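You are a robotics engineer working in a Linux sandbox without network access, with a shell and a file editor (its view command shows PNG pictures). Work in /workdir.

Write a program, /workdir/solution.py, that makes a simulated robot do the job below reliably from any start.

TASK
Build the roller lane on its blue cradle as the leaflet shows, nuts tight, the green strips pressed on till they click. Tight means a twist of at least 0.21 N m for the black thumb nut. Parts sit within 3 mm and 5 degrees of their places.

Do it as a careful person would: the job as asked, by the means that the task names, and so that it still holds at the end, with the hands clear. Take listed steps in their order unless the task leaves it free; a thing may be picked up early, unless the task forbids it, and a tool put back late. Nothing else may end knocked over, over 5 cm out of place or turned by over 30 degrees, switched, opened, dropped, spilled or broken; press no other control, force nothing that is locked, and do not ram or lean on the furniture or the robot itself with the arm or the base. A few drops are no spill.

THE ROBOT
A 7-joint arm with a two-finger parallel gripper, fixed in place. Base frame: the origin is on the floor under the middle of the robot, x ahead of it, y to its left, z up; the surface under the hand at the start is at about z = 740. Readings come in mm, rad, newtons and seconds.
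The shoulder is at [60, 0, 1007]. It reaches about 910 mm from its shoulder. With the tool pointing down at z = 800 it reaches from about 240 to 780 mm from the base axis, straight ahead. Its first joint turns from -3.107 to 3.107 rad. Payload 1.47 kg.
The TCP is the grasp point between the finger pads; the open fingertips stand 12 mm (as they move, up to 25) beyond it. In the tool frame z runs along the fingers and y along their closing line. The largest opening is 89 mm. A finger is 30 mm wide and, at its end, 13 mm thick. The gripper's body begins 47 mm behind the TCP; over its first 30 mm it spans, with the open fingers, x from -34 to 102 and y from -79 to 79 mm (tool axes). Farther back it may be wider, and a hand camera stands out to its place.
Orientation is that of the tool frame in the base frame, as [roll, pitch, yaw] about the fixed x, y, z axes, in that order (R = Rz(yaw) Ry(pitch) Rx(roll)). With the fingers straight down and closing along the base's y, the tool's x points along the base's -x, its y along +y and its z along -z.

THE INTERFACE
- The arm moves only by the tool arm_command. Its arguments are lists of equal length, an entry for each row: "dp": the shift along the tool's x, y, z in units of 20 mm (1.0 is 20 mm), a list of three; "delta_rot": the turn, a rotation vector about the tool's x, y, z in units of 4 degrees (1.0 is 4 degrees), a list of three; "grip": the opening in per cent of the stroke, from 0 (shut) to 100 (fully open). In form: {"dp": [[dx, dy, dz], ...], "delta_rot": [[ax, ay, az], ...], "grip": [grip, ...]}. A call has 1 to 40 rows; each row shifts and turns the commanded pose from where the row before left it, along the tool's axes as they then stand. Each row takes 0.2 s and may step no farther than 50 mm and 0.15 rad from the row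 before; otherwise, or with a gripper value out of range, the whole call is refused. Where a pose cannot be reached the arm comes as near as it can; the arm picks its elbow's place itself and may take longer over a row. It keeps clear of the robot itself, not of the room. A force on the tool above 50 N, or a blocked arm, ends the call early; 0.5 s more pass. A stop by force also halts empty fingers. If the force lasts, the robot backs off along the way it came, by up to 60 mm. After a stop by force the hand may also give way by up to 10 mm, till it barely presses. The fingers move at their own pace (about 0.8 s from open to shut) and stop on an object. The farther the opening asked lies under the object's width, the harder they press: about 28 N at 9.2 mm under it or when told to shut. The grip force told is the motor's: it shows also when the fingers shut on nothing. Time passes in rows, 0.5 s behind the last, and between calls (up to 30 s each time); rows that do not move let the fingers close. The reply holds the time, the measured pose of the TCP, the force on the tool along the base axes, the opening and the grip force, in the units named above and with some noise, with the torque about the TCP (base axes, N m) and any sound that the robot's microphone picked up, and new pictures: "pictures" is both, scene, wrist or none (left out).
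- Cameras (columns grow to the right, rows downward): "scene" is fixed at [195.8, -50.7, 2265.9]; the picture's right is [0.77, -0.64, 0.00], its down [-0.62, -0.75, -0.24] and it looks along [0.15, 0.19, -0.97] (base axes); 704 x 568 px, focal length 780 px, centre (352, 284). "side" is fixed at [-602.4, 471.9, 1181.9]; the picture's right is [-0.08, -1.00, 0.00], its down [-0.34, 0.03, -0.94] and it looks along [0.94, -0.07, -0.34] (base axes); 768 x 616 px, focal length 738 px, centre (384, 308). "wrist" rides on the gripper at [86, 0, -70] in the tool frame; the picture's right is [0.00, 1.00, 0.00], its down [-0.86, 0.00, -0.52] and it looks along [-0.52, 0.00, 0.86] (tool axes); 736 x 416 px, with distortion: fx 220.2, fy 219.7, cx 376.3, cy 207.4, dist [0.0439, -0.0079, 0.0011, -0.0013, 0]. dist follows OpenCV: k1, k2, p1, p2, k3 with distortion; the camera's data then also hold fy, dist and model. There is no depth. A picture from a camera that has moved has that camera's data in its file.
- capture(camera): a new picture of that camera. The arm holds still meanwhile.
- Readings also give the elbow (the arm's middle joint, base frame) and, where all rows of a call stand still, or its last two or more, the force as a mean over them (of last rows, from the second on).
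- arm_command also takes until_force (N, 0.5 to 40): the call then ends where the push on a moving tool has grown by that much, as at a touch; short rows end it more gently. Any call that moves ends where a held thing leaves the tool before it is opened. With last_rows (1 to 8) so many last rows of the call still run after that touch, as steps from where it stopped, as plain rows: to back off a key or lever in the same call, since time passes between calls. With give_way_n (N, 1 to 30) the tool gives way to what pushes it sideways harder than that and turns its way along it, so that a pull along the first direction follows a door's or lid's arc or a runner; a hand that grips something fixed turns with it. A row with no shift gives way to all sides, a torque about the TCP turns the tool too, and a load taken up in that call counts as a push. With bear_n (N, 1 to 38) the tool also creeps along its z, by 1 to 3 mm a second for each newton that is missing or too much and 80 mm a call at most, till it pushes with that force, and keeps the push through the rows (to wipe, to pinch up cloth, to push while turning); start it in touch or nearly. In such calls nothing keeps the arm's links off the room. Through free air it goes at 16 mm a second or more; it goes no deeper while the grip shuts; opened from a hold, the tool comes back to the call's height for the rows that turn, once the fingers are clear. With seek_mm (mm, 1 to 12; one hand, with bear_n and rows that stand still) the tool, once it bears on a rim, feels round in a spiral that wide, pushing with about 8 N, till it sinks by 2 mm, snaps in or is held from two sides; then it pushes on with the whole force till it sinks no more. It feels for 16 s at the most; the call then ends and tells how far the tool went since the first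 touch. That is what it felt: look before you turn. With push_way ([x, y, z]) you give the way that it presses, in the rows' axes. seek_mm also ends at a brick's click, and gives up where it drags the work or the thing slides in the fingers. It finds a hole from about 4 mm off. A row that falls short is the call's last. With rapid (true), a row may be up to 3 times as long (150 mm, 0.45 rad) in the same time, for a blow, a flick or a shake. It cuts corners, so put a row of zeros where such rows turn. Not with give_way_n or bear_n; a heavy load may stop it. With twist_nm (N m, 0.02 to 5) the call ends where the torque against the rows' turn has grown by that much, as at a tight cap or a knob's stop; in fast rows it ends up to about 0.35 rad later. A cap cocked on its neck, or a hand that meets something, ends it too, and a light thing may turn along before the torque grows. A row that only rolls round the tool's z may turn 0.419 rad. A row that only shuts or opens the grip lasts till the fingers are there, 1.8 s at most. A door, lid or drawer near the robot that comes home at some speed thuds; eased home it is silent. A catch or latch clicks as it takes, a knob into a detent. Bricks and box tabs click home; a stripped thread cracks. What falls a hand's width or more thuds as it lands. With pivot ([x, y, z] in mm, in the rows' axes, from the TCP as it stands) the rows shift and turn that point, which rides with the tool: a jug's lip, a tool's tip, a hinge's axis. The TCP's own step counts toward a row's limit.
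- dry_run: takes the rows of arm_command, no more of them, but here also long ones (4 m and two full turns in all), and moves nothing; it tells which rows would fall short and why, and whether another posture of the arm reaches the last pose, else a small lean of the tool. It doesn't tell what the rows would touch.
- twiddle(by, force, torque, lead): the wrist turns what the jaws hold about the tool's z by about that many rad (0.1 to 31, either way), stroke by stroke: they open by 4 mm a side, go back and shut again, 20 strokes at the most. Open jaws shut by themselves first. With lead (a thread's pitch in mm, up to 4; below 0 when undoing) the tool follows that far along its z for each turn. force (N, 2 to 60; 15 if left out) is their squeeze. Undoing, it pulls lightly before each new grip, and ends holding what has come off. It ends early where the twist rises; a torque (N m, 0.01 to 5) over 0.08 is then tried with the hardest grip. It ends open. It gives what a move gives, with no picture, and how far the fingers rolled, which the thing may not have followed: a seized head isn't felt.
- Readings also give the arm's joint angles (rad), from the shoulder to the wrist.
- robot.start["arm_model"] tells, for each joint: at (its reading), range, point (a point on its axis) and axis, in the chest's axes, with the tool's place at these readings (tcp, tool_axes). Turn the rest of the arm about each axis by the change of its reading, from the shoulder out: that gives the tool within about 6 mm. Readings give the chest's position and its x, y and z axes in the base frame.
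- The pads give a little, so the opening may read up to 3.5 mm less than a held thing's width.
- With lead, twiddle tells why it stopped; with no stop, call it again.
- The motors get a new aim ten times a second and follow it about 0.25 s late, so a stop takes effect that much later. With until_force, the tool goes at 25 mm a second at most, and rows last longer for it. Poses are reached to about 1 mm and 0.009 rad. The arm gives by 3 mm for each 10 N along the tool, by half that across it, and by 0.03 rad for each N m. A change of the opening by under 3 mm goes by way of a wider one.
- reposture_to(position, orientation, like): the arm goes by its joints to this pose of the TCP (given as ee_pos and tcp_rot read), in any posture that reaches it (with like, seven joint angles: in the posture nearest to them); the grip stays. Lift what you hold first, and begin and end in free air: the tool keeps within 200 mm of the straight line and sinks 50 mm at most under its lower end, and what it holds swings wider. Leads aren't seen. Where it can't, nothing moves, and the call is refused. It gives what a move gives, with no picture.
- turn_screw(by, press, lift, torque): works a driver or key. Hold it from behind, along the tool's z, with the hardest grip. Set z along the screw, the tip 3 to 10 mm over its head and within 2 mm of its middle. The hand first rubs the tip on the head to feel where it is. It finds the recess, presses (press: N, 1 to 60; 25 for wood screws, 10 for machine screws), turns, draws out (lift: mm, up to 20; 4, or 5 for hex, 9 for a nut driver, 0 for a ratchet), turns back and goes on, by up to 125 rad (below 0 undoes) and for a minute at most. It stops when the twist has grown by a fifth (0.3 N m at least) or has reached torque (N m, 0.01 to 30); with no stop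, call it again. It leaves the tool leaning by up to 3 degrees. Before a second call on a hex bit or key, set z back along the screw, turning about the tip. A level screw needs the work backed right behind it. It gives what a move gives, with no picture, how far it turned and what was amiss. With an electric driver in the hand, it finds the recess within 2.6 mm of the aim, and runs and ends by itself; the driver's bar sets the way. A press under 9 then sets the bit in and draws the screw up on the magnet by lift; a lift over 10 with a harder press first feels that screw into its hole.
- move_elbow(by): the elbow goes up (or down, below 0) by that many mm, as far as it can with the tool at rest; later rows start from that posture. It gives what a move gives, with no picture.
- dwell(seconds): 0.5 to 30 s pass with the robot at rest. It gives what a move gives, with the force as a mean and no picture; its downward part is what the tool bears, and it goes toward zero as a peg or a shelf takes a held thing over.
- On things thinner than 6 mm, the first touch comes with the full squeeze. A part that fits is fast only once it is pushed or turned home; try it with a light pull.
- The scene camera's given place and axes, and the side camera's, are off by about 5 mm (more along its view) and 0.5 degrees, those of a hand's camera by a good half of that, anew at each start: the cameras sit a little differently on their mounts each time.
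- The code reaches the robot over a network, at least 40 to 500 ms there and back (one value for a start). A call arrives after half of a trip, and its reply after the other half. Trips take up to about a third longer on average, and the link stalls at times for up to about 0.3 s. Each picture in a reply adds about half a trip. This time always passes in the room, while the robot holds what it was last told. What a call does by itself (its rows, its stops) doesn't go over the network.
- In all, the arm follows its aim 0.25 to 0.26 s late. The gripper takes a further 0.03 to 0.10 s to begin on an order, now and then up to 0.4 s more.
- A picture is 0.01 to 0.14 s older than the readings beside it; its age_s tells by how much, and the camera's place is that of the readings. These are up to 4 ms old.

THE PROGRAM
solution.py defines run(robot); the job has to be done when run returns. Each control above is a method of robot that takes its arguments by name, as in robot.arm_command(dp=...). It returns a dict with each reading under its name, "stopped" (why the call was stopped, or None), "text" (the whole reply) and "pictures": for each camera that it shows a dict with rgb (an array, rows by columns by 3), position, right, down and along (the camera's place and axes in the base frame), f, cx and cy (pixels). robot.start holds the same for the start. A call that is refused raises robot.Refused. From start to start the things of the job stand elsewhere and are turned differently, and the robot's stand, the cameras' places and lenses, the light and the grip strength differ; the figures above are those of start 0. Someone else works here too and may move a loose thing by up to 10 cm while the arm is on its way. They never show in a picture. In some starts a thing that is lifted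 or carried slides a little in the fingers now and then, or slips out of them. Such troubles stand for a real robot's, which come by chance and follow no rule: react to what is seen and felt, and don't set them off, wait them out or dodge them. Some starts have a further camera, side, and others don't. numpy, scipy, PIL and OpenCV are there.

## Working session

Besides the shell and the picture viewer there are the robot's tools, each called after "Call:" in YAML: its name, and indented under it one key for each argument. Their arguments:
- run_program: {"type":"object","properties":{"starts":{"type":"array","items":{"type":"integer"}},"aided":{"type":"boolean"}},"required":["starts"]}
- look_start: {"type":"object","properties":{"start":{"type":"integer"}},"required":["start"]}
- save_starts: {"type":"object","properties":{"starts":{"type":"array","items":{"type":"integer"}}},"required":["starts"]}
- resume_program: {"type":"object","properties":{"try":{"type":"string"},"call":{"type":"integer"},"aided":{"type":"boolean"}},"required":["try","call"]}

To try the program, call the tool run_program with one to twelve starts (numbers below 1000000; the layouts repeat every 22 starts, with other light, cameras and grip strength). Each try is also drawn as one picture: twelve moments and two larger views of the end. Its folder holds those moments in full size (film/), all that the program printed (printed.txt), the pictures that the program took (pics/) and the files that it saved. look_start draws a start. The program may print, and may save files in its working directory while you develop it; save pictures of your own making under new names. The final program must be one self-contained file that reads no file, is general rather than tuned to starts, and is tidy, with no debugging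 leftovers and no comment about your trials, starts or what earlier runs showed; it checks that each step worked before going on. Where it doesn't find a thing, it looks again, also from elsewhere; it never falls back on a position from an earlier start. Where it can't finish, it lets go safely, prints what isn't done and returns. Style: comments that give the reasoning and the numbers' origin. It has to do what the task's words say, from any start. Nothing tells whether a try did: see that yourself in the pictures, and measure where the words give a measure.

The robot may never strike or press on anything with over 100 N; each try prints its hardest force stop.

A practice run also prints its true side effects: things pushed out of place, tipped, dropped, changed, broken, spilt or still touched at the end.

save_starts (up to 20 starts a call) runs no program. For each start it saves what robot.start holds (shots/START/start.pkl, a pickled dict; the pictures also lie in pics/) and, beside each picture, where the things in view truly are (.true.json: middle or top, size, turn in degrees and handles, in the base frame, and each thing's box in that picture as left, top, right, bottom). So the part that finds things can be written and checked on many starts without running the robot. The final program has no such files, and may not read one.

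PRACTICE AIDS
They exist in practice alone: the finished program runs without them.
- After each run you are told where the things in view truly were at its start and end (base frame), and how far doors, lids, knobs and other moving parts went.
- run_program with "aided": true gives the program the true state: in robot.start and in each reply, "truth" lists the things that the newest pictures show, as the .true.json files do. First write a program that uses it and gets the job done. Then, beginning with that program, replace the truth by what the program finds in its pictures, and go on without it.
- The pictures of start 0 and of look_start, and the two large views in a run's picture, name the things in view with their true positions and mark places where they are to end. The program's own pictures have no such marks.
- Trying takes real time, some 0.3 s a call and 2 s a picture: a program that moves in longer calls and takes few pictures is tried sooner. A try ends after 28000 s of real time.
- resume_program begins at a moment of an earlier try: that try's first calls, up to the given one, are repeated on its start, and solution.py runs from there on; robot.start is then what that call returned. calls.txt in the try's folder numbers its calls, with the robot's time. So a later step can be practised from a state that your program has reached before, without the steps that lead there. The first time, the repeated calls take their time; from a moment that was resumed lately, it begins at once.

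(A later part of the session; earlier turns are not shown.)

```bash
cd /workdir && cat src/60_bench.py; cat dev/hook.py dev/chaos.py dev/ed.py
```

```text
# ---------------------------------------------------------------- what lies where

SITE = (-660, 680), (-240, 520)                     # the part of the bench about the cradle that is in reach
LEVEL = (20, 20, 0.3, 0.2, 0.2, 10)                 # doubt about a thing that lies flat on the bench
LOOSE = (20, 20, 10, 8, 8, 10)                      # and about one that may lie on something


@dataclasses.dataclass(eq=False)
class Thing:
    kind: Kind
    pose: np.ndarray
    fitted: bool = False                            # it is built in
    put_by: bool = False                            # it lies where the robot has laid it down
    fast: bool = False                              # it has clicked, or has held against a pull
    tried: list = dataclasses.field(default_factory=list)       # tool poses from which it could not be taken

    @property
    def middle(self):
        return apply(self.pose, self.kind.shape.middle)


def at_rest(T, rest):
    """The pose `rest` at the place and heading of T."""
    L = T @ inv(rest)
    return shift(*L[:2, 3], BENCH) @ spin(2, heading(L[:3, 0])) @ rest


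def bottom(shape, T):
    return apply(T, shape.hull)[:, 2].min()


class Bench:
    """The things that are known, and the questions that can be asked about them."""

    def __init__(self):
        self.things, self.site, self.plan, self.inland = [], None, None, None

    def shapes(self, but=None):
        return [(t.kind.shape, t.pose) for t in self.things if t is not but]

    def loose(self, kind=None):
        return [t for t in self.things if t.kind.grips and not t.fitted and kind in (None, t.kind)]

    def missing(self, kind):
        return kind.count - sum(t.kind is kind for t in self.things)

    def lacking(self):
        """The kinds of part of which not all are known."""
        return [kind for kind in SOUGHT if kind.grips and self.missing(kind)]

    def room(self, shape, T, but=None, most=6.0):
        """How near the shape at T comes to the bench or to a known thing, up to `most`."""
        return min([bottom(shape, T) - BENCH + 1.5, most] + [gap(shape, T, *other, most) for other in self.shapes(but)])

    def match(self, thing, views):
        return match(thing.kind.shape, thing.pose, views, self.shapes(thing))

    def refit(self, thing, views, doubt, about, reach):
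        """The thing's pose as the views show it, and how well they bear that out."""
        shape, others = thing.kind.shape, self.shapes(thing)
        poses = [fit(shape, thing.pose, views, doubt, about, others, reach)]
        if thing.kind in (RAILS, STRIPS):
            moved = slid(shape, poses[0], views)
            poses += [fit(shape, moved, views, doubt, about, others, reach)] if distance(moved, poses[0]) > 7 else []
        return max(((T, match(shape, T, views, others)[0]) for T in poses), key=lambda found: found[1])

    def follow(self, thing, views, reach):
        """Fits a thing that has at most been pushed about.  One view can tell that."""
        return self.refit(thing, views, LEVEL, frame(R=thing.pose[:3, :3].T), reach)

    def measure(self, thing, views, reach=10.0):
        """Fits a thing that may also have been raised or tipped."""
        shape, others = thing.kind.shape, self.shapes(thing)
        views = sorted(views, key=lambda v: -v.sharpness(thing.middle))[:4]
        # Its height shows only from two sides.  From one, a shaded flank would pass for a smaller, farther thing.
        if sum(Outline(view, shape, thing.pose, others).share > 0.35 for view in views) < 2:
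            return self.follow(thing, views, reach)
        T, agreement = self.refit(thing, views, LOOSE, np.eye(4), reach)
        # Lying flat is by far the likeliest, and a fit that takes it for granted is the more exact.
        for rest, _ in thing.kind.rests:
            level = at_rest(T, rest)
            if distance(level, T) < 2.5 and angle_between(level, T) < min(7, 400 / shape.radius):     # or 7 mm at its ends
                T = fit(shape, level, views, LEVEL, inv(rest), others, 0)
                return T, match(shape, T, views, others)[0]
        return T, agreement

    def may_be_shadow(self, T, views):
        """From above, a round shadow differs from an upright nut only in having no stem, nor a stud to stand on."""
        from_studs = np.linalg.norm(apply(inv(self.things[0].pose), T[:3, 3])[:2] - STUDS, axis=1)
        return T[2, 2] > 0.9 and from_studs.min() > 6 and match(NUT.coats[1], T, views, self.shapes())[0] < 0.1

    def valleys(self, views):
        """Poses in view between two built-in rollers, where a third does not stand out by its colour.

        It has sunk between them, or lies on both rails, or on one."""
        laid = [t.pose for t in self.things if t.fitted and t.kind in (WHITES, REDS)]
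        poses = [frame((A[:3, 3] + B[:3, 3]) / 2, A[:3, :3]) @ shift(x, 0, z) @ spin(2, yaw) @ spin(1, -1.3 * x)
                 for A, B in itertools.combinations(laid, 2) if distance(A, B) < 50
                 for x, z in ((0, 9), (0, 17), (8, 15), (-8, 15)) for yaw in (-5, 5)]
        return [T for T in poses if sum(view.sharpness(T[:3, 3]) > 0.5 for view in views) > 1]

    def guesses(self, kind, plan, anywhere):
        """Where more of the kind may be, each with how well that is borne out, the best first."""
        found, reach = [], 40 if kind is LEAFLETS else 10           # no level plane shows the leaflet sharply
        alike = (kind.shape.colour, "yellow" if kind is NUTS else None)
        taken = [(t.kind.shape, t.pose) for t in self.things if t.kind is not HOLDERS and t.kind.shape.colour in alike]
        for rest, height in kind.rests if anywhere else kind.rests[:1]:
            span = 1 if kind is NUTS and abs(rest[2, 2]) > 0.9 else kind.span          # upright, it is round
            for score, T in plan.candidates(kind.shape, rest, height, span, self.missing(kind) + 2, taken, not anywhere):
                for start in [T] if kind.twin is None else [T, T @ kind.twin]:
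                    if not anywhere or self.on_bench(T):
                        pose, agreement = self.measure(Thing(kind, start), plan.views, reach)
                        shadow = anywhere and kind is NUTS and self.may_be_shadow(pose, plan.views)
                        found.append((score * agreement * (0.6 if shadow else 1), pose))
        if anywhere and kind in (WHITES, REDS):
            for pose, agreement in (self.measure(Thing(kind, T), plan.views, 5) for T in self.valleys(plan.views)):
                found.append((agreement / 2, pose))                # one that is there agrees by 0.7, else by 0.4 at most
        known, best = [t.pose for t in self.things if t.kind is kind], []
        for quality, pose in sorted(found, key=lambda f: -f[0]):
            if not plan.overlaps(kind.shape, pose, known):
                known.append(pose)
                best.append((quality, Thing(kind, pose)))
        return best

    def plan_of(self, views, near=None, half=300):
        """The views' plan of the whole site, or of a square about a point."""
        area = SITE if near is None else [(c - half, c + half) for c in apply(inv(self.site), near)[:2]]
        return Plan(views, self.site, *area)

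    def discover(self, plan, kinds=SOUGHT, anywhere=False):
        """Seeks what is missing as it is laid out at first; `anywhere` also fallen over and on other things.

        Returns the guesses that were too doubtful, each with its quality."""
        doubtful = []
        for kind in filter(self.missing, kinds):
            for quality, thing in self.guesses(kind, plan, anywhere)[:self.missing(kind)]:
                if quality <= kind.least:
                    doubtful.append((quality, thing))
                    continue
                self.things.append(thing)
                # Away from the lane, the stop stands upright only in its holder.
                if kind is STOPS and thing.pose[2, 2] > 0.99 and gap(STOP, thing.pose, LANE, self.things[0].pose) > 0:
                    self.things = [t for t in self.things if t.kind is not HOLDERS] + [Thing(HOLDERS, thing.pose)]
        return doubtful

    def track_tray(self, views):
        """The tray stands loose, and a finger may have pushed it.  Its outline matches by 0.5 at best, else by 0.1."""
        for tray in [t for t in self.things if t.kind is TRAYS and self.match(t, views)[1] > 0.5]:
            pose, agreement = self.follow(tray, views, 10)
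            if agreement > 0.3:
                tray.pose = pose
            else:
                self.things.remove(tray)
                self.discover(self.plan_of(views, tray.middle), [TRAYS])
                self.things += [tray] * self.missing(TRAYS)

    def recheck(self, views, near=None):
        """Forgets the loose things (about that point) which are in plain view and yet not there."""
        self.track_tray(views)
        gone = []
        for thing in self.loose():
            if near is None or np.linalg.norm(thing.middle - near) < 110 + thing.kind.shape.radius:
                agreement, share = self.match(thing, views)
                if share > 0.6 and agreement < 0.4:
                    thing.pose, agreement = self.measure(thing, views)
                    gone += [thing] if agreement < 0.4 else []
        self.things = [t for t in self.things if t not in gone]
        return gone

    def chart(self, views):
        """Notes how far each spot of the site is from the bench's edges.  Things on the bench count as bench."""
        self.plan = plan = Plan(views, self.site, *SITE, cell=5.0)
        wood, tan = plan.layer(0, "wood", "tan")
        top = np.uint8(cv2.blur(wood - tan, (5, 5)) > 0.4)
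        for shape, T in self.shapes():
            top |= cv2.dilate(plan.footprint(shape, T), np.ones((5, 5)))
        top = cv2.morphologyEx(top, cv2.MORPH_CLOSE, np.ones((7, 7)))
        self.inland = cv2.distanceTransform(np.pad(top, 1), cv2.DIST_L2, 3)[1:-1, 1:-1] * plan.cell

    def on_bench(self, T, margin=5):
        away = np.linalg.norm(self.plan.xy - apply(inv(self.site), T[:3, 3])[:2], axis=2)
        return self.inland.flat[away.argmin()] > margin

    def ways_out(self, thing):
        """Shifts that bring a thing into the open, the best first, each with the stroke of a finger on its top.

        Lengthwise it slides along with the finger.  Sideways a round thing rolls, and goes half as far."""
        shape, ways = thing.kind.shape, []
        lengthwise = heading(thing.pose[:3, np.argmax(shape.hi - shape.lo)])

        def room(T, lift):
            return min(gap(shape, lifted(T, lift), *other, 25) for other in self.shapes(thing))

        for turn in (0, 180, -10, 10, 170, 190) + ((90, 270) if shape.cylinders else ()):
            rolls = turn in (90, 270)
            for length in (4, 8, 12) if rolls else range(15, 250, 15):
                way = apply(spin(2, lengthwise + turn), (length, 0, 0))
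                T = frame(way) @ thing.pose
                if room(T, 2) < min(room(thing.pose, 2), 0) - 2 or not self.on_bench(T, 45):
                    break
                ways.append((length / 25 + 2 * bool(turn % 90) - room(T, 9), way, way * (1 + rolls)))
        return [way[1:] for way in sorted(ways, key=lambda way: way[0])]

    def free_spots(self, thing, rest, lane, shoulder, count=30):
        """Poses in which the thing can be put by: well on the bench, clear of all else, near the robot."""
        plan, shape, spots = self.plan, thing.kind.shape, []
        taken = plan.footprint(LANE, lane)
        for other in self.shapes(thing):
            taken |= plan.footprint(*other)
        room = np.minimum(cv2.distanceTransform(1 - taken, cv2.DIST_L2, 3) * plan.cell, self.inland / 2.5)
        half = plan.cell * int(shape.radius / plan.cell + 8)
        stencil = Plan([], np.eye(4), (-half, half + 1), (-half, half + 1), plan.cell)
        away = np.linalg.norm(plan.xy - apply(inv(self.site), shoulder)[:2], axis=2)
        for yaw in range(0, 180, 30):
            clear = cv2.erode(room, stencil.footprint(shape, spin(2, yaw) @ rest), borderValue=0)
            # Laid square to the bench's front edge, a roller cannot roll toward it.
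            cost = np.abs(away - 470) + 8 * np.maximum(35 - clear, 0) + abs(yaw - 90)
            cost[(clear < 15) | (away > 700)] = np.inf
            while np.isfinite(cost.min()):
                xy = plan.xy[np.unravel_index(cost.argmin(), cost.shape)]
                spots.append((cost.min(), self.site @ shift(*xy) @ spin(2, yaw)))
                cost[np.linalg.norm(plan.xy - xy, axis=2) < 80] = np.inf
        return [T @ spin(2, side) @ rest for _, T in sorted(spots, key=lambda s: s[0])[:count] for side in (0, 180)]


# ======== development hook (not part of the final program)
import pickle, sys, time, traceback, re
np.set_printoptions(suppress=True, precision=1, linewidth=200)
import builtins
LOG=[]
def _log(*a,**k):
    if not LOG: LOG.append(open('log.txt','w'))
    builtins.print(*a,file=LOG[0],flush=True)
def print(*a,file=None,**k):
    if file is not None: return builtins.print(*a,file=file,**k)
    _log(*a)
    if str(a[0]).startswith(('Part','Not done','The lane')): builtins.print(f'{SPY.t:.0f}',re.sub(r' \(.*?\): (the (white |red |thumb |guide |end )?(roller|nut|strip|stop|rail) )?',' ',str(a[0])).replace('a move ended early (stopped in row','row')[:60],flush=True)
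SKIP=('t','ee_pos','tcp_rot','contact_force','torque','width','gripper_force','joint angles','elbow','chest position','chest axes',"joints allow a turn about the tool's z of",'mean force','truth')
class Spy:
    def __init__(s,robot): s.r=robot; s.start=robot.start; s.Refused=robot.Refused; s.log=open('moves.txt','w'); s.n=0; s.t=0; s.truth=[]; s.pics=0; s.last=robot.start; s.meta=[]
    def __getattr__(s,name):
        f=getattr(s.r,name)
        def call(**kw):
            s.n+=1
            try: r=f(**kw)
            except s.Refused as e:
                print(f'{s.t:.0f} #{s.n} REFUSED {name} {e}'); raise
            s.t=r.get('t',s.t)
            if name=='capture':
                s.pics+=1; s.truth=r.get('truth',[])
                s.meta.append(dict(n=s.n,p=s.last['ee_pos'],R=pose_of(s.last)[:3,:3],w=s.last['width'],pic={k:v for k,v in r['pictures']['wrist'].items() if k!='rgb'},truth=s.truth))
                pickle.dump(s.meta,open('meta.pkl','wb'))
                print(f'{s.t:.1f} #{s.n} capture {s.pics}',file=s.log,flush=True); return r
            s.last=r
            extra=[l[:110] for l in r['text'].split('\n') if l.split(':')[0] not in SKIP]
            o={k:v for k,v in kw.items() if k not in('dp','delta_rot','grip','position','orientation','like')}
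            line=f"{s.t:.1f} #{s.n} {name[:4]} n={len(kw.get('dp',[]))} {o or ''} p={r['ee_pos']} F={r['contact_force']} M={r['torque']} w={r['width']} q3={r['joint angles'][2]:.2f} q7={r['joint angles'][6]:.2f} {extra or ''}"
            print(line,file=s.log,flush=True)
            if (r['stopped'] and not o) or 'heard' in r or name=='twiddle': print('     ',line)
            return r
        return call
OFF={'cradle':shift(x=37,z=17.5),'rail':shift(y=-8,z=17),'guide strip':shift(z=11),'end stop':spin(2,90)@shift(z=33),'thumb nut':shift(z=22)}
def vs_truth(kind,T):
    X=T@OFF.get(kind.name,np.eye(4)); c=[t for t in SPY.truth if kind.name.split()[-1] in t['name']]
    if not c: return ''
    t=min(c,key=lambda t:np.linalg.norm(t['centre']-X[:3,3])); e=X[:3,:3].T@(X[:3,3]-t['centre'])
    return f" err{e} yaw {(heading(X[:3,0])-t['yaw']+90)%180-90:.1f} tilt {t['tilt']} " if np.linalg.norm(e)<40 else ' no truth'
def rel(T):
    D=inv(B.bench.site)@T; return f"{D[:3,3]} y{heading(D[:3,0]):.1f} p{np.degrees(np.arcsin(np.clip(D[2,0],-1,1))):.1f} r{np.degrees(np.arcsin(np.clip(D[2,1],-1,1))):.1f}"
def say(*a): _log(f'{SPY.t:.0f} #{SPY.n} p{SPY.pics}',*a)
def after(cls,name,f):
    old=getattr(cls,name)
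    def new(self,*a,**k):
        t=time.process_time(); r=old(self,*a,**k); f(self,r,time.process_time()-t,*a,**k); return r
    setattr(cls,name,new)
def before(cls,name,f):
    old=getattr(cls,name)
    def new(self,*a,**k): f(self,*a,**k); return old(self,*a,**k)
    setattr(cls,name,new)
def _m(tag):
    def f(self,r,dt,thing,views,*a,**k):
        if thing in self.things: say('  '+tag,len(views),thing.kind.name,rel(r[0]),f'm{r[1]:.2f} moved {distance(thing.pose,r[0]):.1f}',vs_truth(thing.kind,r[0]))
    return f
after(Bench,'measure',_m('measure')); after(Bench,'follow',_m('follow'))
after(Bench,'match',lambda s,r,dt,t,v: t.kind is CRADLES and say(f'  cradle match {r[0]:.2f} share {r[1]:.2f}'))
after(Arm,'seek',lambda s,r,dt,*a: say('  seek',rel(s.pose@inv(B.grip)),s.reply['stopped'][:50] if s.reply['stopped'] else None))
KINDS={k.name:k for k in SOUGHT+[CRADLES,HOLDERS]}
def dump(s,step):
    say(f'==== STEP {step+1}',STEPS[step][0].name)
    b=s.bench; pickle.dump(dict(things=[(t.kind.name,t.pose,t.fitted,t.put_by,t.fast) for t in b.things],parts=[b.things.index(t) if t else None for t in s.parts],site=b.site,inland=b.inland,mount=s.camera.mount,votes=s.camera.votes,level=s.camera.level,model=SPY.start['arm_model'],step=step,aim=s.arm.aim),open(f'state_{SPY.n+N0}.pkl','wb'))
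def restore(s,f):
    d=pickle.load(open(f,'rb')); b=s.bench; b.things=[Thing(KINDS[n],*r) for n,*r in d['things']]; s.parts=[None if i is None else b.things[i] for i in d['parts']]
    b.site,b.inland,s.camera.mount,s.camera.votes,s.camera.level=[d[k] for k in('site','inland','mount','votes','level')]; b.plan=Plan([],b.site,*SITE,cell=5.0); s.cradle=b.things[0]; return d
N0=0
before(Builder,'install',dump)
after(Bench,'guesses',lambda s,r,dt,k,plan,anywhere: anywhere and say('  guesses',k.name,[(round(q,2),rel(t.pose)) for q,t in r[:3]]))
before(Worker,'unwind',lambda s: max(np.abs(s.arm.reply['joint angles'])[[2,4]])>1.3 and say('UNWIND',s.arm.reply['joint angles']))
def _d(self,r,dt,plan,kinds=None,anywhere=False):
    say('discover',len(plan.views),anywhere,f'{dt:.0f}s missing',{k.name:self.missing(k) for k in SOUGHT if self.missing(k)})
    for t in self.things:
        if not hasattr(t,'told'): t.told=1; print('      ',t.kind.name,rel(t.pose))
after(Bench,'discover',_d)
after(Bench,'recheck',lambda s,r,dt,*a: r and say('GONE',[(t.kind.name,rel(t.pose)) for t in r]))
after(Worker,'survey',lambda s,r,dt: (say('mount',s.camera.mount[:3],np.degrees(s.camera.mount[3:]).round(2).tolist(),s.camera.tint.round(2).tolist()),pickle.dump(dict(mount=s.camera.mount,votes=s.camera.votes,cradle=s.cradle.pose),open('cal.pkl','wb'))))
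def _p(s,r,dt,thing,goals,*a):
    if r is None: (dt>2 or sys._getframe(2).f_code.co_name=='approach') and say('  plan',thing.kind.name,'None',f'{dt:.1f}s')
    else:
        D=inv(thing.pose)@r.tool
        if (dt>2 or r.cost>2) and sys._getframe(2).f_code.co_name=='approach': say('  plan',thing.kind.name,D[:3,3],'dir',D[:3,2].round(2).tolist(),r.opening,f'cost {r.cost:.1f}',f'roll {s.kin.roll(r.tool):.0f} {dt:.1f}s')
after(Worker,'plan',_p)
before(Worker,'pick',lambda s,t,g,*a: say('PICK',t.kind.name,rel(t.pose)))
before(Worker,'drag',lambda s,t: say('DRAG',t.kind.name,rel(t.pose)))
after(Arm,'wipe',lambda s,r,dt,way,f: say('  wipe',way@B.bench.site[:3,:3],rel(s.pose),s.reply['contact_force'],s.reply['stopped']))
before(Worker,'put_down',lambda s,g: say('PUT DOWN',rel(g)))
before(Worker,'search',lambda s,near=None: say('SEARCH',near))
_sl=slide_in_fingers
def slide_in_fingers(shape,T,pads,view):
    r=_sl(shape,T,pads,view); say('  slide',r[:3,3],f'{np.degrees(np.arcsin(r[0,2])):.0f} deg','planned',vs_truth(B.held.kind,T)); return r
def _f(s,r,dt,dz,force,step=1):
    if B.held is not None: say('  feel',r,rel(s.pose@inv(B.grip)),'F',s.reply['contact_force'],'M',s.reply['torque'])
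    elif r: say('  feel empty stopped',rel(s.pose))
after(Arm,'feel',_f)
after(Builder,'roll',lambda s,r,dt,*a,**k: r and say('  roll stopped',rel(s.arm.pose),s.arm.reply['torque']))
_init=Builder.__init__
def _i(self,robot):
    global B; B=self; _init(self,robot)
Builder.__init__=_i
_run=run
def run(robot):
    global SPY; SPY=Spy(robot); t=time.time()
    try: _run(SPY)
    except Exception: traceback.print_exc(file=sys.stdout)
    say('END cpu',round(time.process_time()),'real',round(time.time()-t))
import sys


# ---- practice only: lets go of parts at random moments of a carry, to exercise the recovery
CHANCE={'rail':0.3,'thumb nut':0.3,'white roller':0.25,'red roller':0.25,'guide strip':0.35,'end stop':0.5}
CH=dict(left=None,rng=None,n=0,per=collections.Counter())
_carry=Worker.carry
def carry(self,goal,height):
    if CH['rng'] is None: CH['rng']=np.random.default_rng(int(abs(SPY.start['pictures']['wrist']['rgb'].astype(int).sum())))
    r=CH['rng']; u,k=r.random(),int(r.integers(0,20))
    CH['left']=k if u<CHANCE[self.held.kind.name] and CH['n']<6 and CH['per'][self.parts.index(None)]<1 else None
    try: return _carry(self,goal,height)
    finally: CH['left']=None
Worker.carry=carry
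def _cmd(s,**kw):
    f=Spy.__getattr__(s,'arm_command'); k=CH['left']
    if k is None: return f(**kw)
    n=len(kw['dp'])
    if k>=n: CH['left']-=n; return f(**kw)
    CH['left']=None; CH['n']+=1; CH['per'][B.parts.index(None)]+=1
    m=min(k+3,n); g=100*min((B.width+10)/STROKE,1)
    dp,dr=kw['dp'][:m]+[[0,0,0]]*3,kw['delta_rot'][:m]+[[0,0,0]]*3
    f(dp=dp,delta_rot=dr,grip=[0]*k+[g]*(m+3-k))
    r=dict(f(dp=[[0,0,0]],delta_rot=[[0,0,0]],grip=[0])); r['stopped']='chaos '+B.held.kind.name
    builtins.print(f'{SPY.t:.0f} DROP',B.parts.index(None)+1,flush=True); CH['mute']=True
    say('######## CHAOS',B.held.kind.name,rel(pose_of(r)@inv(B.grip)))
    return r
Spy.arm_command=_cmd
_print=print
def print(*a,file=None,**k):
    if file is None and str(a[0]).startswith('Part') and CH.pop('mute',False): _log(*a)
    else: _print(*a,file=file,**k)
def sub(p,a,b,n=1):
    p='/workdir/src/'+p if '/' not in p else p
    s=open(p).read(); assert s.count(a)>=1,(p,a)
    if n==1: assert s.count(a)==1,(p,a,s.count(a))
    open(p,'w').write(s.replace(a,b))
```

```bash
cd /workdir && cat src/30_sight.py; cat dev/lib.py
```

```text
# ---------------------------------------------------------------- sight

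# The bench's log(R/G) and log(B/G) under a light in which white and grey things have none.
BENCH_TINT = np.array([0.28, -0.39])
# The mix of R, G and B in which a coloured thing's outline is sharpest against wood, shade and grey.
CONTRAST = {"blue": (-1, 0, 1), "green": (-1, 1, 0), "red": (1, -1, 0), "yellow": (0, 1, -1)}


class Camera:
    """What is learnt about a camera: how it really sits on its mount, and how it tints the bench."""

    def __init__(self):
        self.mount, self.level = np.zeros(6), 100.0
        self.votes = np.zeros((40, 50))

    def learn_tint(self, a, b, level):
        """The commonest brown that is not in deep shade is the bench's."""
        lit = (level > 45) & (a - b > 0.45)           # white gets to 0.35 under a warm cast; the bench has over 0.5
        self.votes += np.histogram2d(a[lit], b[lit], self.votes.shape, ((0.1, 0.7), (-0.85, -0.1)))[0]

    @property
    def tint(self):
        if self.votes.sum() < 3000:
            return BENCH_TINT
        i, j = np.unravel_index(cv2.GaussianBlur(self.votes, (0, 0), 2).argmax(), self.votes.shape)
        return np.array([0.1 + (i + 0.5) * 0.015, -0.85 + (j + 0.5) * 0.015])


class View:
    """A picture with its camera's place, and with a map (0 to 255) for each colour of the kit."""

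    def __init__(self, picture, camera, hand=None):
        self.camera, self.rgb = camera, picture["rgb"]
        axes = np.array([picture["right"], picture["down"], picture["along"]]).T
        self.given = frame(picture["position"], Rotation.from_matrix(axes).as_matrix())
        self.focal = np.array([picture["f"], picture.get("fy", picture["f"])])
        self.centre, self.dist = np.array([picture["cx"], picture["cy"]]), picture.get("dist", np.zeros(5))
        self.open = np.full(self.rgb.shape[:2], 255, np.uint8)
        if hand is not None:
            self._blank(*hand)
        self.maps = self._colours()

    @property
    def pose(self):
        return nudged(self.given, self.camera.mount)

    def _blank(self, shape, T):
        """Leaves out the pixels that show the hand."""
        for corners in shape.corners[:-2]:
            uv = self.project(apply(T, corners), widest=6)
            cv2.fillConvexPoly(self.open, cv2.convexHull(uv[uv[:, 0] > -999].astype(np.int32)), 0)
        self.open[374:] = 0                           # the gripper's body fills the rows from here down
        self.open = cv2.erode(self.open, np.ones((5, 5)))

    def _colours(self):
        # Ratios of the channels hold in light and shade alike; the 5 tames the grain in dark places.
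        rgb = cv2.GaussianBlur(self.rgb.astype(np.float32), (0, 0), 0.6) + 5
        a, b, level = np.log(rgb[..., 0] / rgb[..., 1]), np.log(rgb[..., 2] / rgb[..., 1]), rgb.mean(2)
        if self.given[2, 3] > BENCH + 250:            # from nearer, the tray may outvote the bench
            self.camera.learn_tint(a, b, level)
        cast = self.camera.tint - BENCH_TINT
        a, b = a - cast[0], b - cast[1]
        bench = (np.abs(a - BENCH_TINT[0]) < 0.06) & (np.abs(b - BENCH_TINT[1]) < 0.08)
        if bench.sum() > 5000:
            self.camera.level = np.median(level[bench])
        light = np.log(level / self.camera.level)
        # Each ramp spans the gap between two clusters of these ratios in pictures of the kit.
        green = ramp(a, -0.1, -0.3) * ramp(b, 0.0, -0.12)
        red = ramp(a, 0.55, 0.8) * ramp(a + 1.3 * b, -0.15, 0.1)
        # In shade, yellow and brass differ from the olive floor only by being purer and redder.
        lit = ramp(light, -0.6, -0.3)
        yellow = ramp(b, -0.25, -0.45) * ramp(a + 0.12 * b, 0.1, 0.02) * ramp(a, -0.2, -0.1) * lit
        yellow = np.maximum(yellow, ramp(b, -1.25, -1.5) * ramp(a + 0.12 * b, 0.2, 0.1) * ramp(a, -0.2, -0.1))
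        brass = ramp(b, -0.75, -1.05) * ramp(a + 0.12 * b, -0.02, 0.05) * np.maximum(lit, ramp(a, 0.3, 0.42)) * (1 - red)
        # Where brass mirrors the lamp it is yellow, with a white highlight that is closed over.
        brass = cv2.morphologyEx(np.maximum(brass, yellow), cv2.MORPH_CLOSE, np.ones((9, 9)))
        grey = ramp(np.abs(a - b), 0.38, 0.2) * (1 - green)
        wood = ramp(a - b, 0.22, 0.4) * ramp(a, 0.04, 0.1) * ramp(light, -1.5, -1.0) * (1 - red) * (1 - yellow)
        maps = dict(blue=ramp(b - a, 0.2, 0.45) * ramp(b, 0.05, 0.2), green=green, red=red, yellow=yellow,
                    brass=brass, pale=grey * ramp(light, -0.8, -0.4), wood=wood,
                    dark=np.maximum(grey * ramp(light, 0.5, 0.2), ramp(light, -1.1, -1.5)),
                    tan=wood * ramp(a + 0.72 * b, -0.02, -0.09))
        return {name: (255 * m).astype(np.uint8) for name, m in maps.items()}

    def project(self, points, widest=4.0):
        """Pixel places of points; -9999 for those behind the camera or beyond the lens model's field."""
        Y = apply(inv(self.pose), points)
        depth = np.maximum(Y[..., 2], 1.0)
        x, y = Y[..., 0] / depth, Y[..., 1] / depth
        r = x * x + y * y
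        k1, k2, p1, p2 = self.dist[:4]
        g = 1 + k1 * r + k2 * r * r
        uv = np.stack([x * g + 2 * p1 * x * y + p2 * (r + 2 * x * x),
                       y * g + p1 * (r + 2 * y * y) + 2 * p2 * x * y], -1) * self.focal + self.centre
        uv[(r > widest) | (Y[..., 2] < 5)] = -9999
        return uv

    def sharpness(self, point):
        """How well the view shows the place: the more for being near, nothing if it is out of the picture."""
        uv = self.project(point + 30 * np.vstack([np.eye(3), -np.eye(3)]))
        return self.sample(self.open, uv[None]).mean() / np.linalg.norm(point - self.pose[:3, 3])

    @staticmethod
    def sample(image, uv, how=cv2.INTER_LINEAR):
        return cv2.remap(image, uv.astype(np.float32), None, how)


class Plan:
    """The views laid on top of each other on level planes, over a rectangle of the frame `site`.

    On the plane through a thing all views agree about its outline, whatever their slant."""

    def __init__(self, views, site, xs, ys, cell=3.0):
        self.views, self.site, self.cell = views, site, cell
        self.xy = np.stack(np.meshgrid(np.arange(*xs, cell), np.arange(*ys, cell)), -1)

    def layer(self, height, *colours):
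        """The mean of these colours' maps (0 to 1) at that height over the bench; 0 where no view shows it."""
        points = apply(self.site, np.dstack([self.xy, np.full(self.xy.shape[:2], height)]))
        sums, total = 0.0, 1e-9
        for view in self.views:
            uv, ray = view.project(points), view.pose[:3, 3] - points
            # Steep, near views count most: they are sharpest and have least in the way.
            weight = (view.sample(view.open, uv) > 250) * (200 * ray[..., 2] / (ray * ray).sum(2)) ** 4
            sums = sums + weight * np.array([view.sample(view.maps[c], uv) for c in colours])
            total = total + weight
        return (sums / total / 255).astype(np.float32)

    def footprint(self, shape, T, painted=False):
        """The cells under the thing, or under its painted solids only."""
        mask = np.zeros(self.xy.shape[:2], np.uint8)
        for corners in itertools.compress(shape.corners, shape.painted | (not painted)):
            uv = (apply(inv(self.site) @ T, corners)[:, :2] - self.xy[0, 0]) / self.cell
            cv2.fillConvexPoly(mask, cv2.convexHull((uv * 16).astype(np.int32)), 1, shift=4)
        return mask

    def candidates(self, shape, rest, height, span, count, taken=(), on_wood=True):
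        """Likely poses of a thing that lies as in `rest`, turned by up to `span` degrees.

        They are ranked by its colour inside the outline times bare wood round about: that passes
        over the leaflet's drawings and the parts on the next bench."""
        coats = [coat for coat in shape.coats if coat.spans(rest, height)] or [shape]
        *insides, wood = self.layer(height, *(coat.colour for coat in coats), "wood")
        around = (1 - np.max(insides, 0)) * (wood if on_wood else 1)
        for other, T in taken:
            insides[0][self.footprint(other, T, painted=True) > 0] = 0
        half = self.cell * (int((np.linalg.norm(shape.hull, axis=1).max() + 15) / self.cell) + 1)
        stencil = Plan([], np.eye(4), (-half, half + 1), (-half, half + 1), self.cell)

        def mean(image, mask):
            return np.abs(cv2.filter2D(image, -1, np.float32(mask / mask.sum()), borderType=cv2.BORDER_CONSTANT))

        best, turn = np.zeros(wood.shape), np.zeros(wood.shape)
        for yaw in range(0, span, 3 if shape.radius > 100 else 9):       # steps that move its ends by 4 mm
            masks = [stencil.footprint(coat, spin(2, yaw) @ rest, painted=True) for coat in coats]
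            away = cv2.distanceTransform(1 - np.max(masks, 0), cv2.DIST_L2, 3) * self.cell
            # Two colours side by side are seldom chance, so they need not be as clear as one.
            score = np.min(list(map(mean, insides, masks)), 0) ** (1 / len(coats)) * mean(around, (away > 3) & (away < 13))
            best, turn = np.maximum(best, score), np.where(score > best, yaw, turn)
        found, peaks = [], np.argwhere((best >= cv2.dilate(best, np.ones((7, 7)))) & (best > 0.2))
        for i, j in sorted(peaks, key=lambda ij: -best[tuple(ij)]):
            T = self.site @ shift(*self.xy[i, j]) @ spin(2, turn[i, j]) @ rest
            if len(found) < count and not self.overlaps(shape, T, [other for _, other in found]):
                found.append((best[i, j], T))
        return found

    def overlaps(self, shape, T, poses):
        """Whether the thing at T covers so much of itself at one of the poses that it must be the same one."""
        own = self.footprint(shape, T)
        return any((own & self.footprint(shape, other)).sum() > 0.45 * own.sum() for other in poses)


class Outline:
    """The edge points of a shape at pose T that a view shows, with their outward normals in the picture."""

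    def __init__(self, view, shape, T, others=()):
        self.view, self.shape = view, shape
        eye = view.pose[:3, 3]
        own, tangent, out, rim = shape.seen_edges(apply(inv(T), eye))
        X = apply(T, own)
        uv = view.project(X)
        slope = np.stack([view.project(X + 0.1 * e) - uv for e in np.eye(3)], -1) / 0.1
        along = np.einsum("nij,nj->ni", slope, tangent @ T[:3, :3].T)
        normal = unit(along[:, ::-1] * (1, -1))
        pull = np.einsum("ni,nij->nj", normal, slope)       # pixels along the normal for each mm of shift
        sign = np.where((pull * (out @ T[:3, :3].T)).sum(1) < 0, -1.0, 1.0)[:, None]
        normal, pull = normal * sign, pull * sign
        # An outline in front of more of the same thing does not show in its colour.
        beyond = X + 2.5 * unit(pull) + 60 * unit(X - eye)
        if len(shape.boxes) > 1:
            rim[rim] = ~shape.hides(apply(inv(T), eye), apply(inv(T), beyond[rim]))
        keep = view.sample(view.open, uv[None])[0] > 250 if len(uv) else np.zeros(0, bool)
        blends = np.zeros(len(uv), bool)                    # in front of another of its kind
        for other, B in others:
            if keep.any() and hinders(other, B, eye, shape, T):
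                keep[keep] = ~other.hides(apply(inv(B), eye), apply(inv(B), X[keep]), 0.5)
                blends |= other is shape and other.hides(apply(inv(B), eye), apply(inv(B), beyond))
        self.share = (keep & rim).sum() / max(rim.sum(), 1)
        self.scale = view.focal[0] / np.median(np.linalg.norm(X - eye, axis=1))        # pixels for each mm
        # Two edges that run side by side within 2.6 pixels blur into one, which is neither's place.
        crowded = np.zeros(len(uv), bool)
        i, j = np.flatnonzero(keep)[cKDTree(uv[keep]).query_pairs(6, output_type="ndarray")].T
        apart = np.linalg.norm(np.cross(own[i] - own[j], tangent[i]), axis=1)
        pair = (np.abs(((uv[i] - uv[j]) * normal[i]).sum(1)) < 2.6) & (apart > 1.2) \
            & (np.abs((normal[i] * normal[j]).sum(1)) > 0.9)
        crowded[i[pair]] = crowded[j[pair]] = True
        self.uv, self.normal, self.rim, self.lone = uv[keep], normal[keep], rim[keep], ~crowded[keep]
        self.X, self.pull, self.blends = X[keep], pull[keep], blends[keep]

    def effect(self, T):
        """How far each point moves along its normal with a shift and a turn of the frame T."""
        pull = self.pull @ T[:3, :3]
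        return np.c_[pull, np.cross(apply(inv(T), self.X), pull)]

    def _across(self, image, steps, how=cv2.INTER_LINEAR):
        return self.view.sample(image, self.uv[:, None] + self.normal[:, None] * steps[:, None], how).astype(float)

    def colour_step(self, reach):
        """Where, within `reach` pixels, the thing's colour ends; and how clearly (0 to 1)."""
        side = int(2 * np.clip(2.5 * self.scale, 2, 6))
        steps = np.arange(-int(2 * reach) - side, int(2 * reach) + side + 1) / 2
        total = np.cumsum(self._across(self.view.maps[self.shape.colour], steps), 1) / 255 / side
        drop = 2 * total[:, side:-side] - total[:, :-2 * side] - total[:, 2 * side:]
        steps = steps[side:-side] + 0.25
        k = (drop * np.exp(-0.3 * (steps / reach) ** 2)).argmax(1)
        clear = drop[np.arange(len(k)), k] * self.rim * (self._across(self.view.open, steps[::2]).min(1) > 250)
        found = np.array([steps[k], np.clip(clear, 0, 1)])
        # In front of another of its kind its colour goes on, and only a line of shade shows.
        if self.blends.any():
            offset, clear = self.sharp_edge(reach)
            found = np.where(self.blends & (found[1] < 0.3), [offset, clear * self.filled()], found)
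        return found

    def filled(self):
        """Which points of the outline have the thing's colour 3 to 7 mm inside them."""
        return self.rim & (self._across(self.view.maps[self.shape.colour], -self.scale * np.arange(3, 8)).max(1) > 128)

    def sharp_edge(self, reach):
        """Where, within `reach` pixels, the picture changes fastest; and how clearly (0 to 1)."""
        steps = np.arange(-reach - 1, reach + 1.01, 0.25)
        profile, use = self._across(self.view.rgb, steps, cv2.INTER_CUBIC), self.lone
        if self.shape.colour in CONTRAST:
            profile, use = (profile @ CONTRAST[self.shape.colour])[..., None], use & self.rim
        change = gaussian_filter1d(np.linalg.norm(profile[:, 4:] - profile[:, :-4], axis=2), 1.0, axis=1)
        steps, rows = steps[2:-2], np.arange(len(change))
        peak = (change[:, 1:-1] >= change[:, :-2]) & (change[:, 1:-1] >= change[:, 2:])
        k = (peak * change[:, 1:-1] * np.exp(-0.5 * (steps[1:-1] / reach) ** 2)).argmax(1) + 1
        a, b, c = change[rows, k - 1], change[rows, k], change[rows, k + 1]
        between = np.clip(0.5 * (a - c) / np.minimum(a - 2 * b + c, -1e-6), -1, 1) * 0.25
        return steps[k] + between, ramp(b, 6, 40) * use * peak[rows, k - 1]


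def hinders(other, B, eye, shape, T):
    """Whether the ball round the other thing reaches into the cone from the eye to this one."""
    a, b = apply(B, other.middle) - eye, apply(T, shape.middle) - eye
    widths = np.arcsin(np.minimum([other.radius / np.linalg.norm(a), shape.radius / np.linalg.norm(b)], 1))
    return np.arccos(np.clip(unit(a) @ unit(b), -1, 1)) < widths.sum()


def fit(shape, T, views, doubt, about=np.eye(4), others=(), reach=10.0, calibrate=False):
    """The pose near T at which the shape's edges lie on those in the views.

    `doubt` tells how far T may be off, in mm along and degrees about the axes of T @ about.  Edges
    are sought by colour within `reach` mm, then finely.  With `calibrate`, the camera's place on
    its mount is fitted too."""
    spread = np.r_[doubt[:3], np.radians(doubt[3:])]
    moved, camera = np.zeros(6), views[0].camera
    if calibrate:                                     # the task gives about 3 mm and 0.3 degrees
        spread, moved = np.r_[spread, [3] * 3, [0.005] * 3], np.r_[moved, camera.mount]
    coarse = [r for r in (reach, reach, reach / 2, reach / 4) if r > 2]
    for stage, span in enumerate(coarse + [2.5, 1.5, 1.5]):
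        rows = []
        for view, coat in itertools.product(views, shape.coats if stage < len(coarse) else [shape]):
            outline = Outline(view, coat, T, others)
            if outline.rim.sum() >= 8:
                pixels = max(span * outline.scale, 2.0) if stage < len(coarse) else span
                offset, weight = outline.colour_step(pixels) if stage < len(coarse) else outline.sharp_edge(pixels)
                effect = np.c_[outline.effect(T @ about), -outline.effect(view.pose)][:, :len(spread)]
                rows.append(np.c_[effect, offset, weight, np.full(len(offset), pixels)])
        if not rows:
            break
        rows = np.vstack(rows)
        J, (offset, weight, pixels) = rows[:, :-3], rows[:, -3:].T
        d = np.zeros(len(spread))
        for tolerance in (1.0, 0.7, 0.5, 0.35, 0.25, 0.25, 0.25):          # stray edges count less and less
            w = weight / (1 + ((offset - J @ d) / (tolerance * pixels)) ** 2) ** 2 / (0.5 * pixels) ** 2
            d = np.linalg.solve(J.T @ (J * w[:, None]) + np.diag(spread ** -2),
                                J.T @ (w * offset) - moved / spread ** 2)
        T, moved = nudged(T @ about, d[:6]) @ inv(about), moved + d
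        if calibrate:
            camera.mount = moved[6:]
    return T


def slid(shape, T, views):
    """T moved lengthwise, by up to 120 mm, till the shape covers most of its colour.  Its long edges cannot tell that."""
    steps, size = np.arange(-120, 121, 2.0), np.ptp(shape.corners[0][:, 0])
    xs = np.arange(-120 - size / 2, 121 + size / 2, 2.0)
    line, votes = apply(T, shape.corners[0].mean(0) + xs[:, None] * (1, 0, 0)), np.zeros(len(xs))
    for view in views:
        uv = view.project(line)[None]
        votes += ((view.sample(view.maps[shape.colour], uv) / 255 - 0.5) * (view.sample(view.open, uv) > 250))[0]
    cover = np.convolve(votes, np.ones(len(xs) - len(steps) + 1), "valid")
    return T @ shift(steps[np.argmax(cover - 0.02 * np.abs(steps))])


def match(shape, T, views, others=()):
    """The part of the shape's outline that the views bear out, and the most of it that one of them shows.

    Any shadow may pass for a nut's black head, so its stem has to be there too unless it is hidden
    beneath.  With two colours to go by, an edge counts even where the head merges with a shadow."""
    coats = shape.coats if T[2, 2] < 0.9 else [shape]
    hits, total, share = np.zeros(len(coats)), np.full(len(coats), 1e-6), 0.0
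    for view, (k, coat) in itertools.product(views, enumerate(coats)):
        outline = Outline(view, coat, T, others)
        if outline.rim.sum() >= 8:
            near = max(1.6, 1.5 * outline.scale)
            offset, clear = outline.colour_step(2 * near)
            good = (clear > 0.3) & (np.abs(offset) < near)
            if len(coats) > 1:
                offset, clear = outline.sharp_edge(near)
                good |= (clear > 0.3) & (np.abs(offset) < 0.7 * near) & outline.filled()
            hits[k] += good.sum() * outline.scale ** 2
            total[k] += outline.rim.sum() * outline.scale ** 2
            share = max(share, outline.share)
    return np.prod(hits / total) ** (1 / len(coats)), share


def seam_depths(T, views):
    """How much darker than their sides two lines on a lying strip are: 6 and 16 mm from its lower edge at T."""
    zs = np.arange(2, 20.1, 0.5)
    points = apply(T, np.stack(np.broadcast_arrays(np.arange(-150, 151, 2.0)[:, None], 5, zs), -1))
    tone, total = np.zeros(len(zs)), 1e-9
    for view in views:
        uv = view.project(points)
        weight = (view.sample(view.open & view.maps["green"], uv).min(1) > 128) * np.ptp(uv, axis=1).sum(1) ** 3
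        tone, total = tone + weight @ np.log(view.sample(view.rgb[..., 1], uv) + 10.0), total + weight.sum()
    dip = ((tone[:-8] + tone[8:]) / 2 - tone[4:-4]) / total
    return [dip[np.abs(zs[4:-4] - z) <= 1.5].max() for z in (6, 16)]


def slide_in_fingers(shape, T, pads, view):
    """How a held thing, thought to be at T, has slid between the pads: a motion in the frame `pads`.

    The hand shades it and it hangs over things of its own colour, so this goes by edges alone: of
    all slides along the pads and turns between them, it takes the one that meets the most edge."""
    outline = Outline(view, shape, T)
    tone = cv2.GaussianBlur(np.log(view.rgb.astype(np.float32) + 20), (0, 0), 0.8)
    slopes = [cv2.Sobel(tone, -1, 1 - k, k, scale=1 / 8) * (view.open[..., None] > 250) for k in (0, 1)]
    points, normal = apply(inv(pads), outline.X[outline.lone]), outline.normal[outline.lone]
    shifts = np.array(list(itertools.product(np.arange(-4, 4.1, 0.5), [0], np.arange(-2, 12.1, 0.5))))
    best = (0.0, np.eye(4))
    for pitch in range(-20, 21) if len(points) else ():
        uv = view.project(apply(pads, apply(spin(1, pitch), points) + shifts[:, None]))
        across = sum(view.sample(slopes[k], uv) * normal[:, k, None] for k in (0, 1))
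        edge = np.tanh(np.linalg.norm(across, axis=2) / 0.15).mean(1)
        # One picture cannot tell a slide down from one away from the camera; weight makes it slide down.
        edge -= 0.04 * np.abs(shifts[:, 0]) + 0.004 * np.abs(shifts[:, 2]) + 0.01 * abs(pitch)
        best = max(best, (edge.max(), frame(shifts[edge.argmax()]) @ spin(1, pitch)), key=lambda b: b[0])
    return best[1]
import pickle,glob,sys,time
sys.path.insert(0,'/workdir')
for f in ['dev/hdr.py']+sorted(glob.glob('src/*.py')): exec(compile(open(f).read(),f,'exec'))
from tools_m import montage
cv2.setNumThreads(1)
np.set_printoptions(suppress=True,precision=2,linewidth=200)
def mkviews(V,cam):
    return [View(v['pic'],cam,(hand(round(v['w'])),frame(v['p'],v['R']))) for v in V]
COL=dict(wood=(30,60,110),tan=(90,170,220),brass=(0,140,255),pale=(255,255,255),dark=(200,0,200),blue=(255,80,0),green=(0,255,0),red=(0,0,255),yellow=(0,255,255))
def classes(m):
    im=np.zeros(m['wood'].shape+(3,))
    for k,c in COL.items():
        a=(m[k]/(255 if m[k].dtype==np.uint8 else 1))[...,None]*(0.5 if k=='dark' else 1); im=im*(1-a)+a*np.array(c)
    return im.astype(np.uint8)
def draw(v,things,s=1,im=None):
    if im is None: im=cv2.resize((255*(v.rgb[...,::-1]/255)**0.75).astype(np.uint8),None,fx=s,fy=s,interpolation=cv2.INTER_CUBIC)
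    for sh,T in things:
        o=Outline(v,sh,T)
        for (x,y),r in zip((o.uv+0.5)*s-0.5,o.rim): cv2.circle(im,(int(x*16),int(y*16)),12,(0,255,255) if r else (255,0,255),-1,cv2.LINE_AA,4)
    return im
OFFS={'cradle':shift(x=37,z=17.5),'rail':shift(y=-8,z=17),'guide strip':shift(z=11),'end stop':spin(2,90)@shift(z=33),'thumb nut':shift(z=22)}
KINDS={k.name:k for k in SOUGHT+[CRADLES,HOLDERS]}
class Run:
    """a finished try: views by capture number (1-based), states by call"""
    def __init__(s,name):
        s.d='runs/'+name; s.meta=pickle.load(open(s.d+'/meta.pkl','rb')); s.cam=Camera()
        s.files=sorted(glob.glob(s.d+'/pics/*_wrist.png'),key=lambda f:int(f.split('/')[-1].split('_')[0]))[-len(s.meta):]
        try: c=pickle.load(open(s.d+'/cal.pkl','rb')); s.cam.mount,s.cam.votes=c['mount'],c['votes']
        except Exception: pass
    def view(s,k):
        m=s.meta[k-1]; v=View(dict(m['pic'],rgb=cv2.imread(s.files[k-1])[...,::-1].copy()),s.cam,(hand(round(m['w'])),frame(m['p'],m['R']))); v.truth=m['truth']; v.tool=frame(m['p'],m['R']); return v
    def builder(s,call):
        d=pickle.load(open(f'{s.d}/state_{call}.pkl','rb'))
        class R: pass
        r=R(); r.start=pickle.load(open('shots/0/start.pkl','rb')); r.start['arm_model']=d['model']; w=Builder(r); b=w.bench
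        b.things=[Thing(KINDS[n],*q) for n,*q in d['things']]; w.parts=[None if i is None else b.things[i] for i in d['parts']]
        b.site,b.inland=d['site'],d['inland']; b.plan=Plan([],b.site,*SITE,cell=5.0); w.cradle=b.things[0]; w.camera=s.cam; return w
def true_pose(v,kind,near):
    c=[t for t in v.truth if kind.name.split()[-1] in t['name']]
    if not c: return None
    t=min(c,key=lambda t:np.linalg.norm(t['centre']-near[:3,3])); off=OFFS.get(kind.name,np.eye(4))
    return min((frame(t['centre'])@spin(2,t['yaw']+a)@inv(off) for a in (0,180)),key=lambda T:angle_between(T,near))
def crop(v,things,p,s=4,half=70):
    im=draw(v,things,s); u=v.project(np.array([p]))[0]*s; im=cv2.copyMakeBorder(im,*[half*s]*4,cv2.BORDER_CONSTANT); x,y=int(np.clip(u[0],0,736*s)),int(np.clip(u[1],0,416*s))
    return im[y:y+2*half*s,x:x+2*half*s]
```

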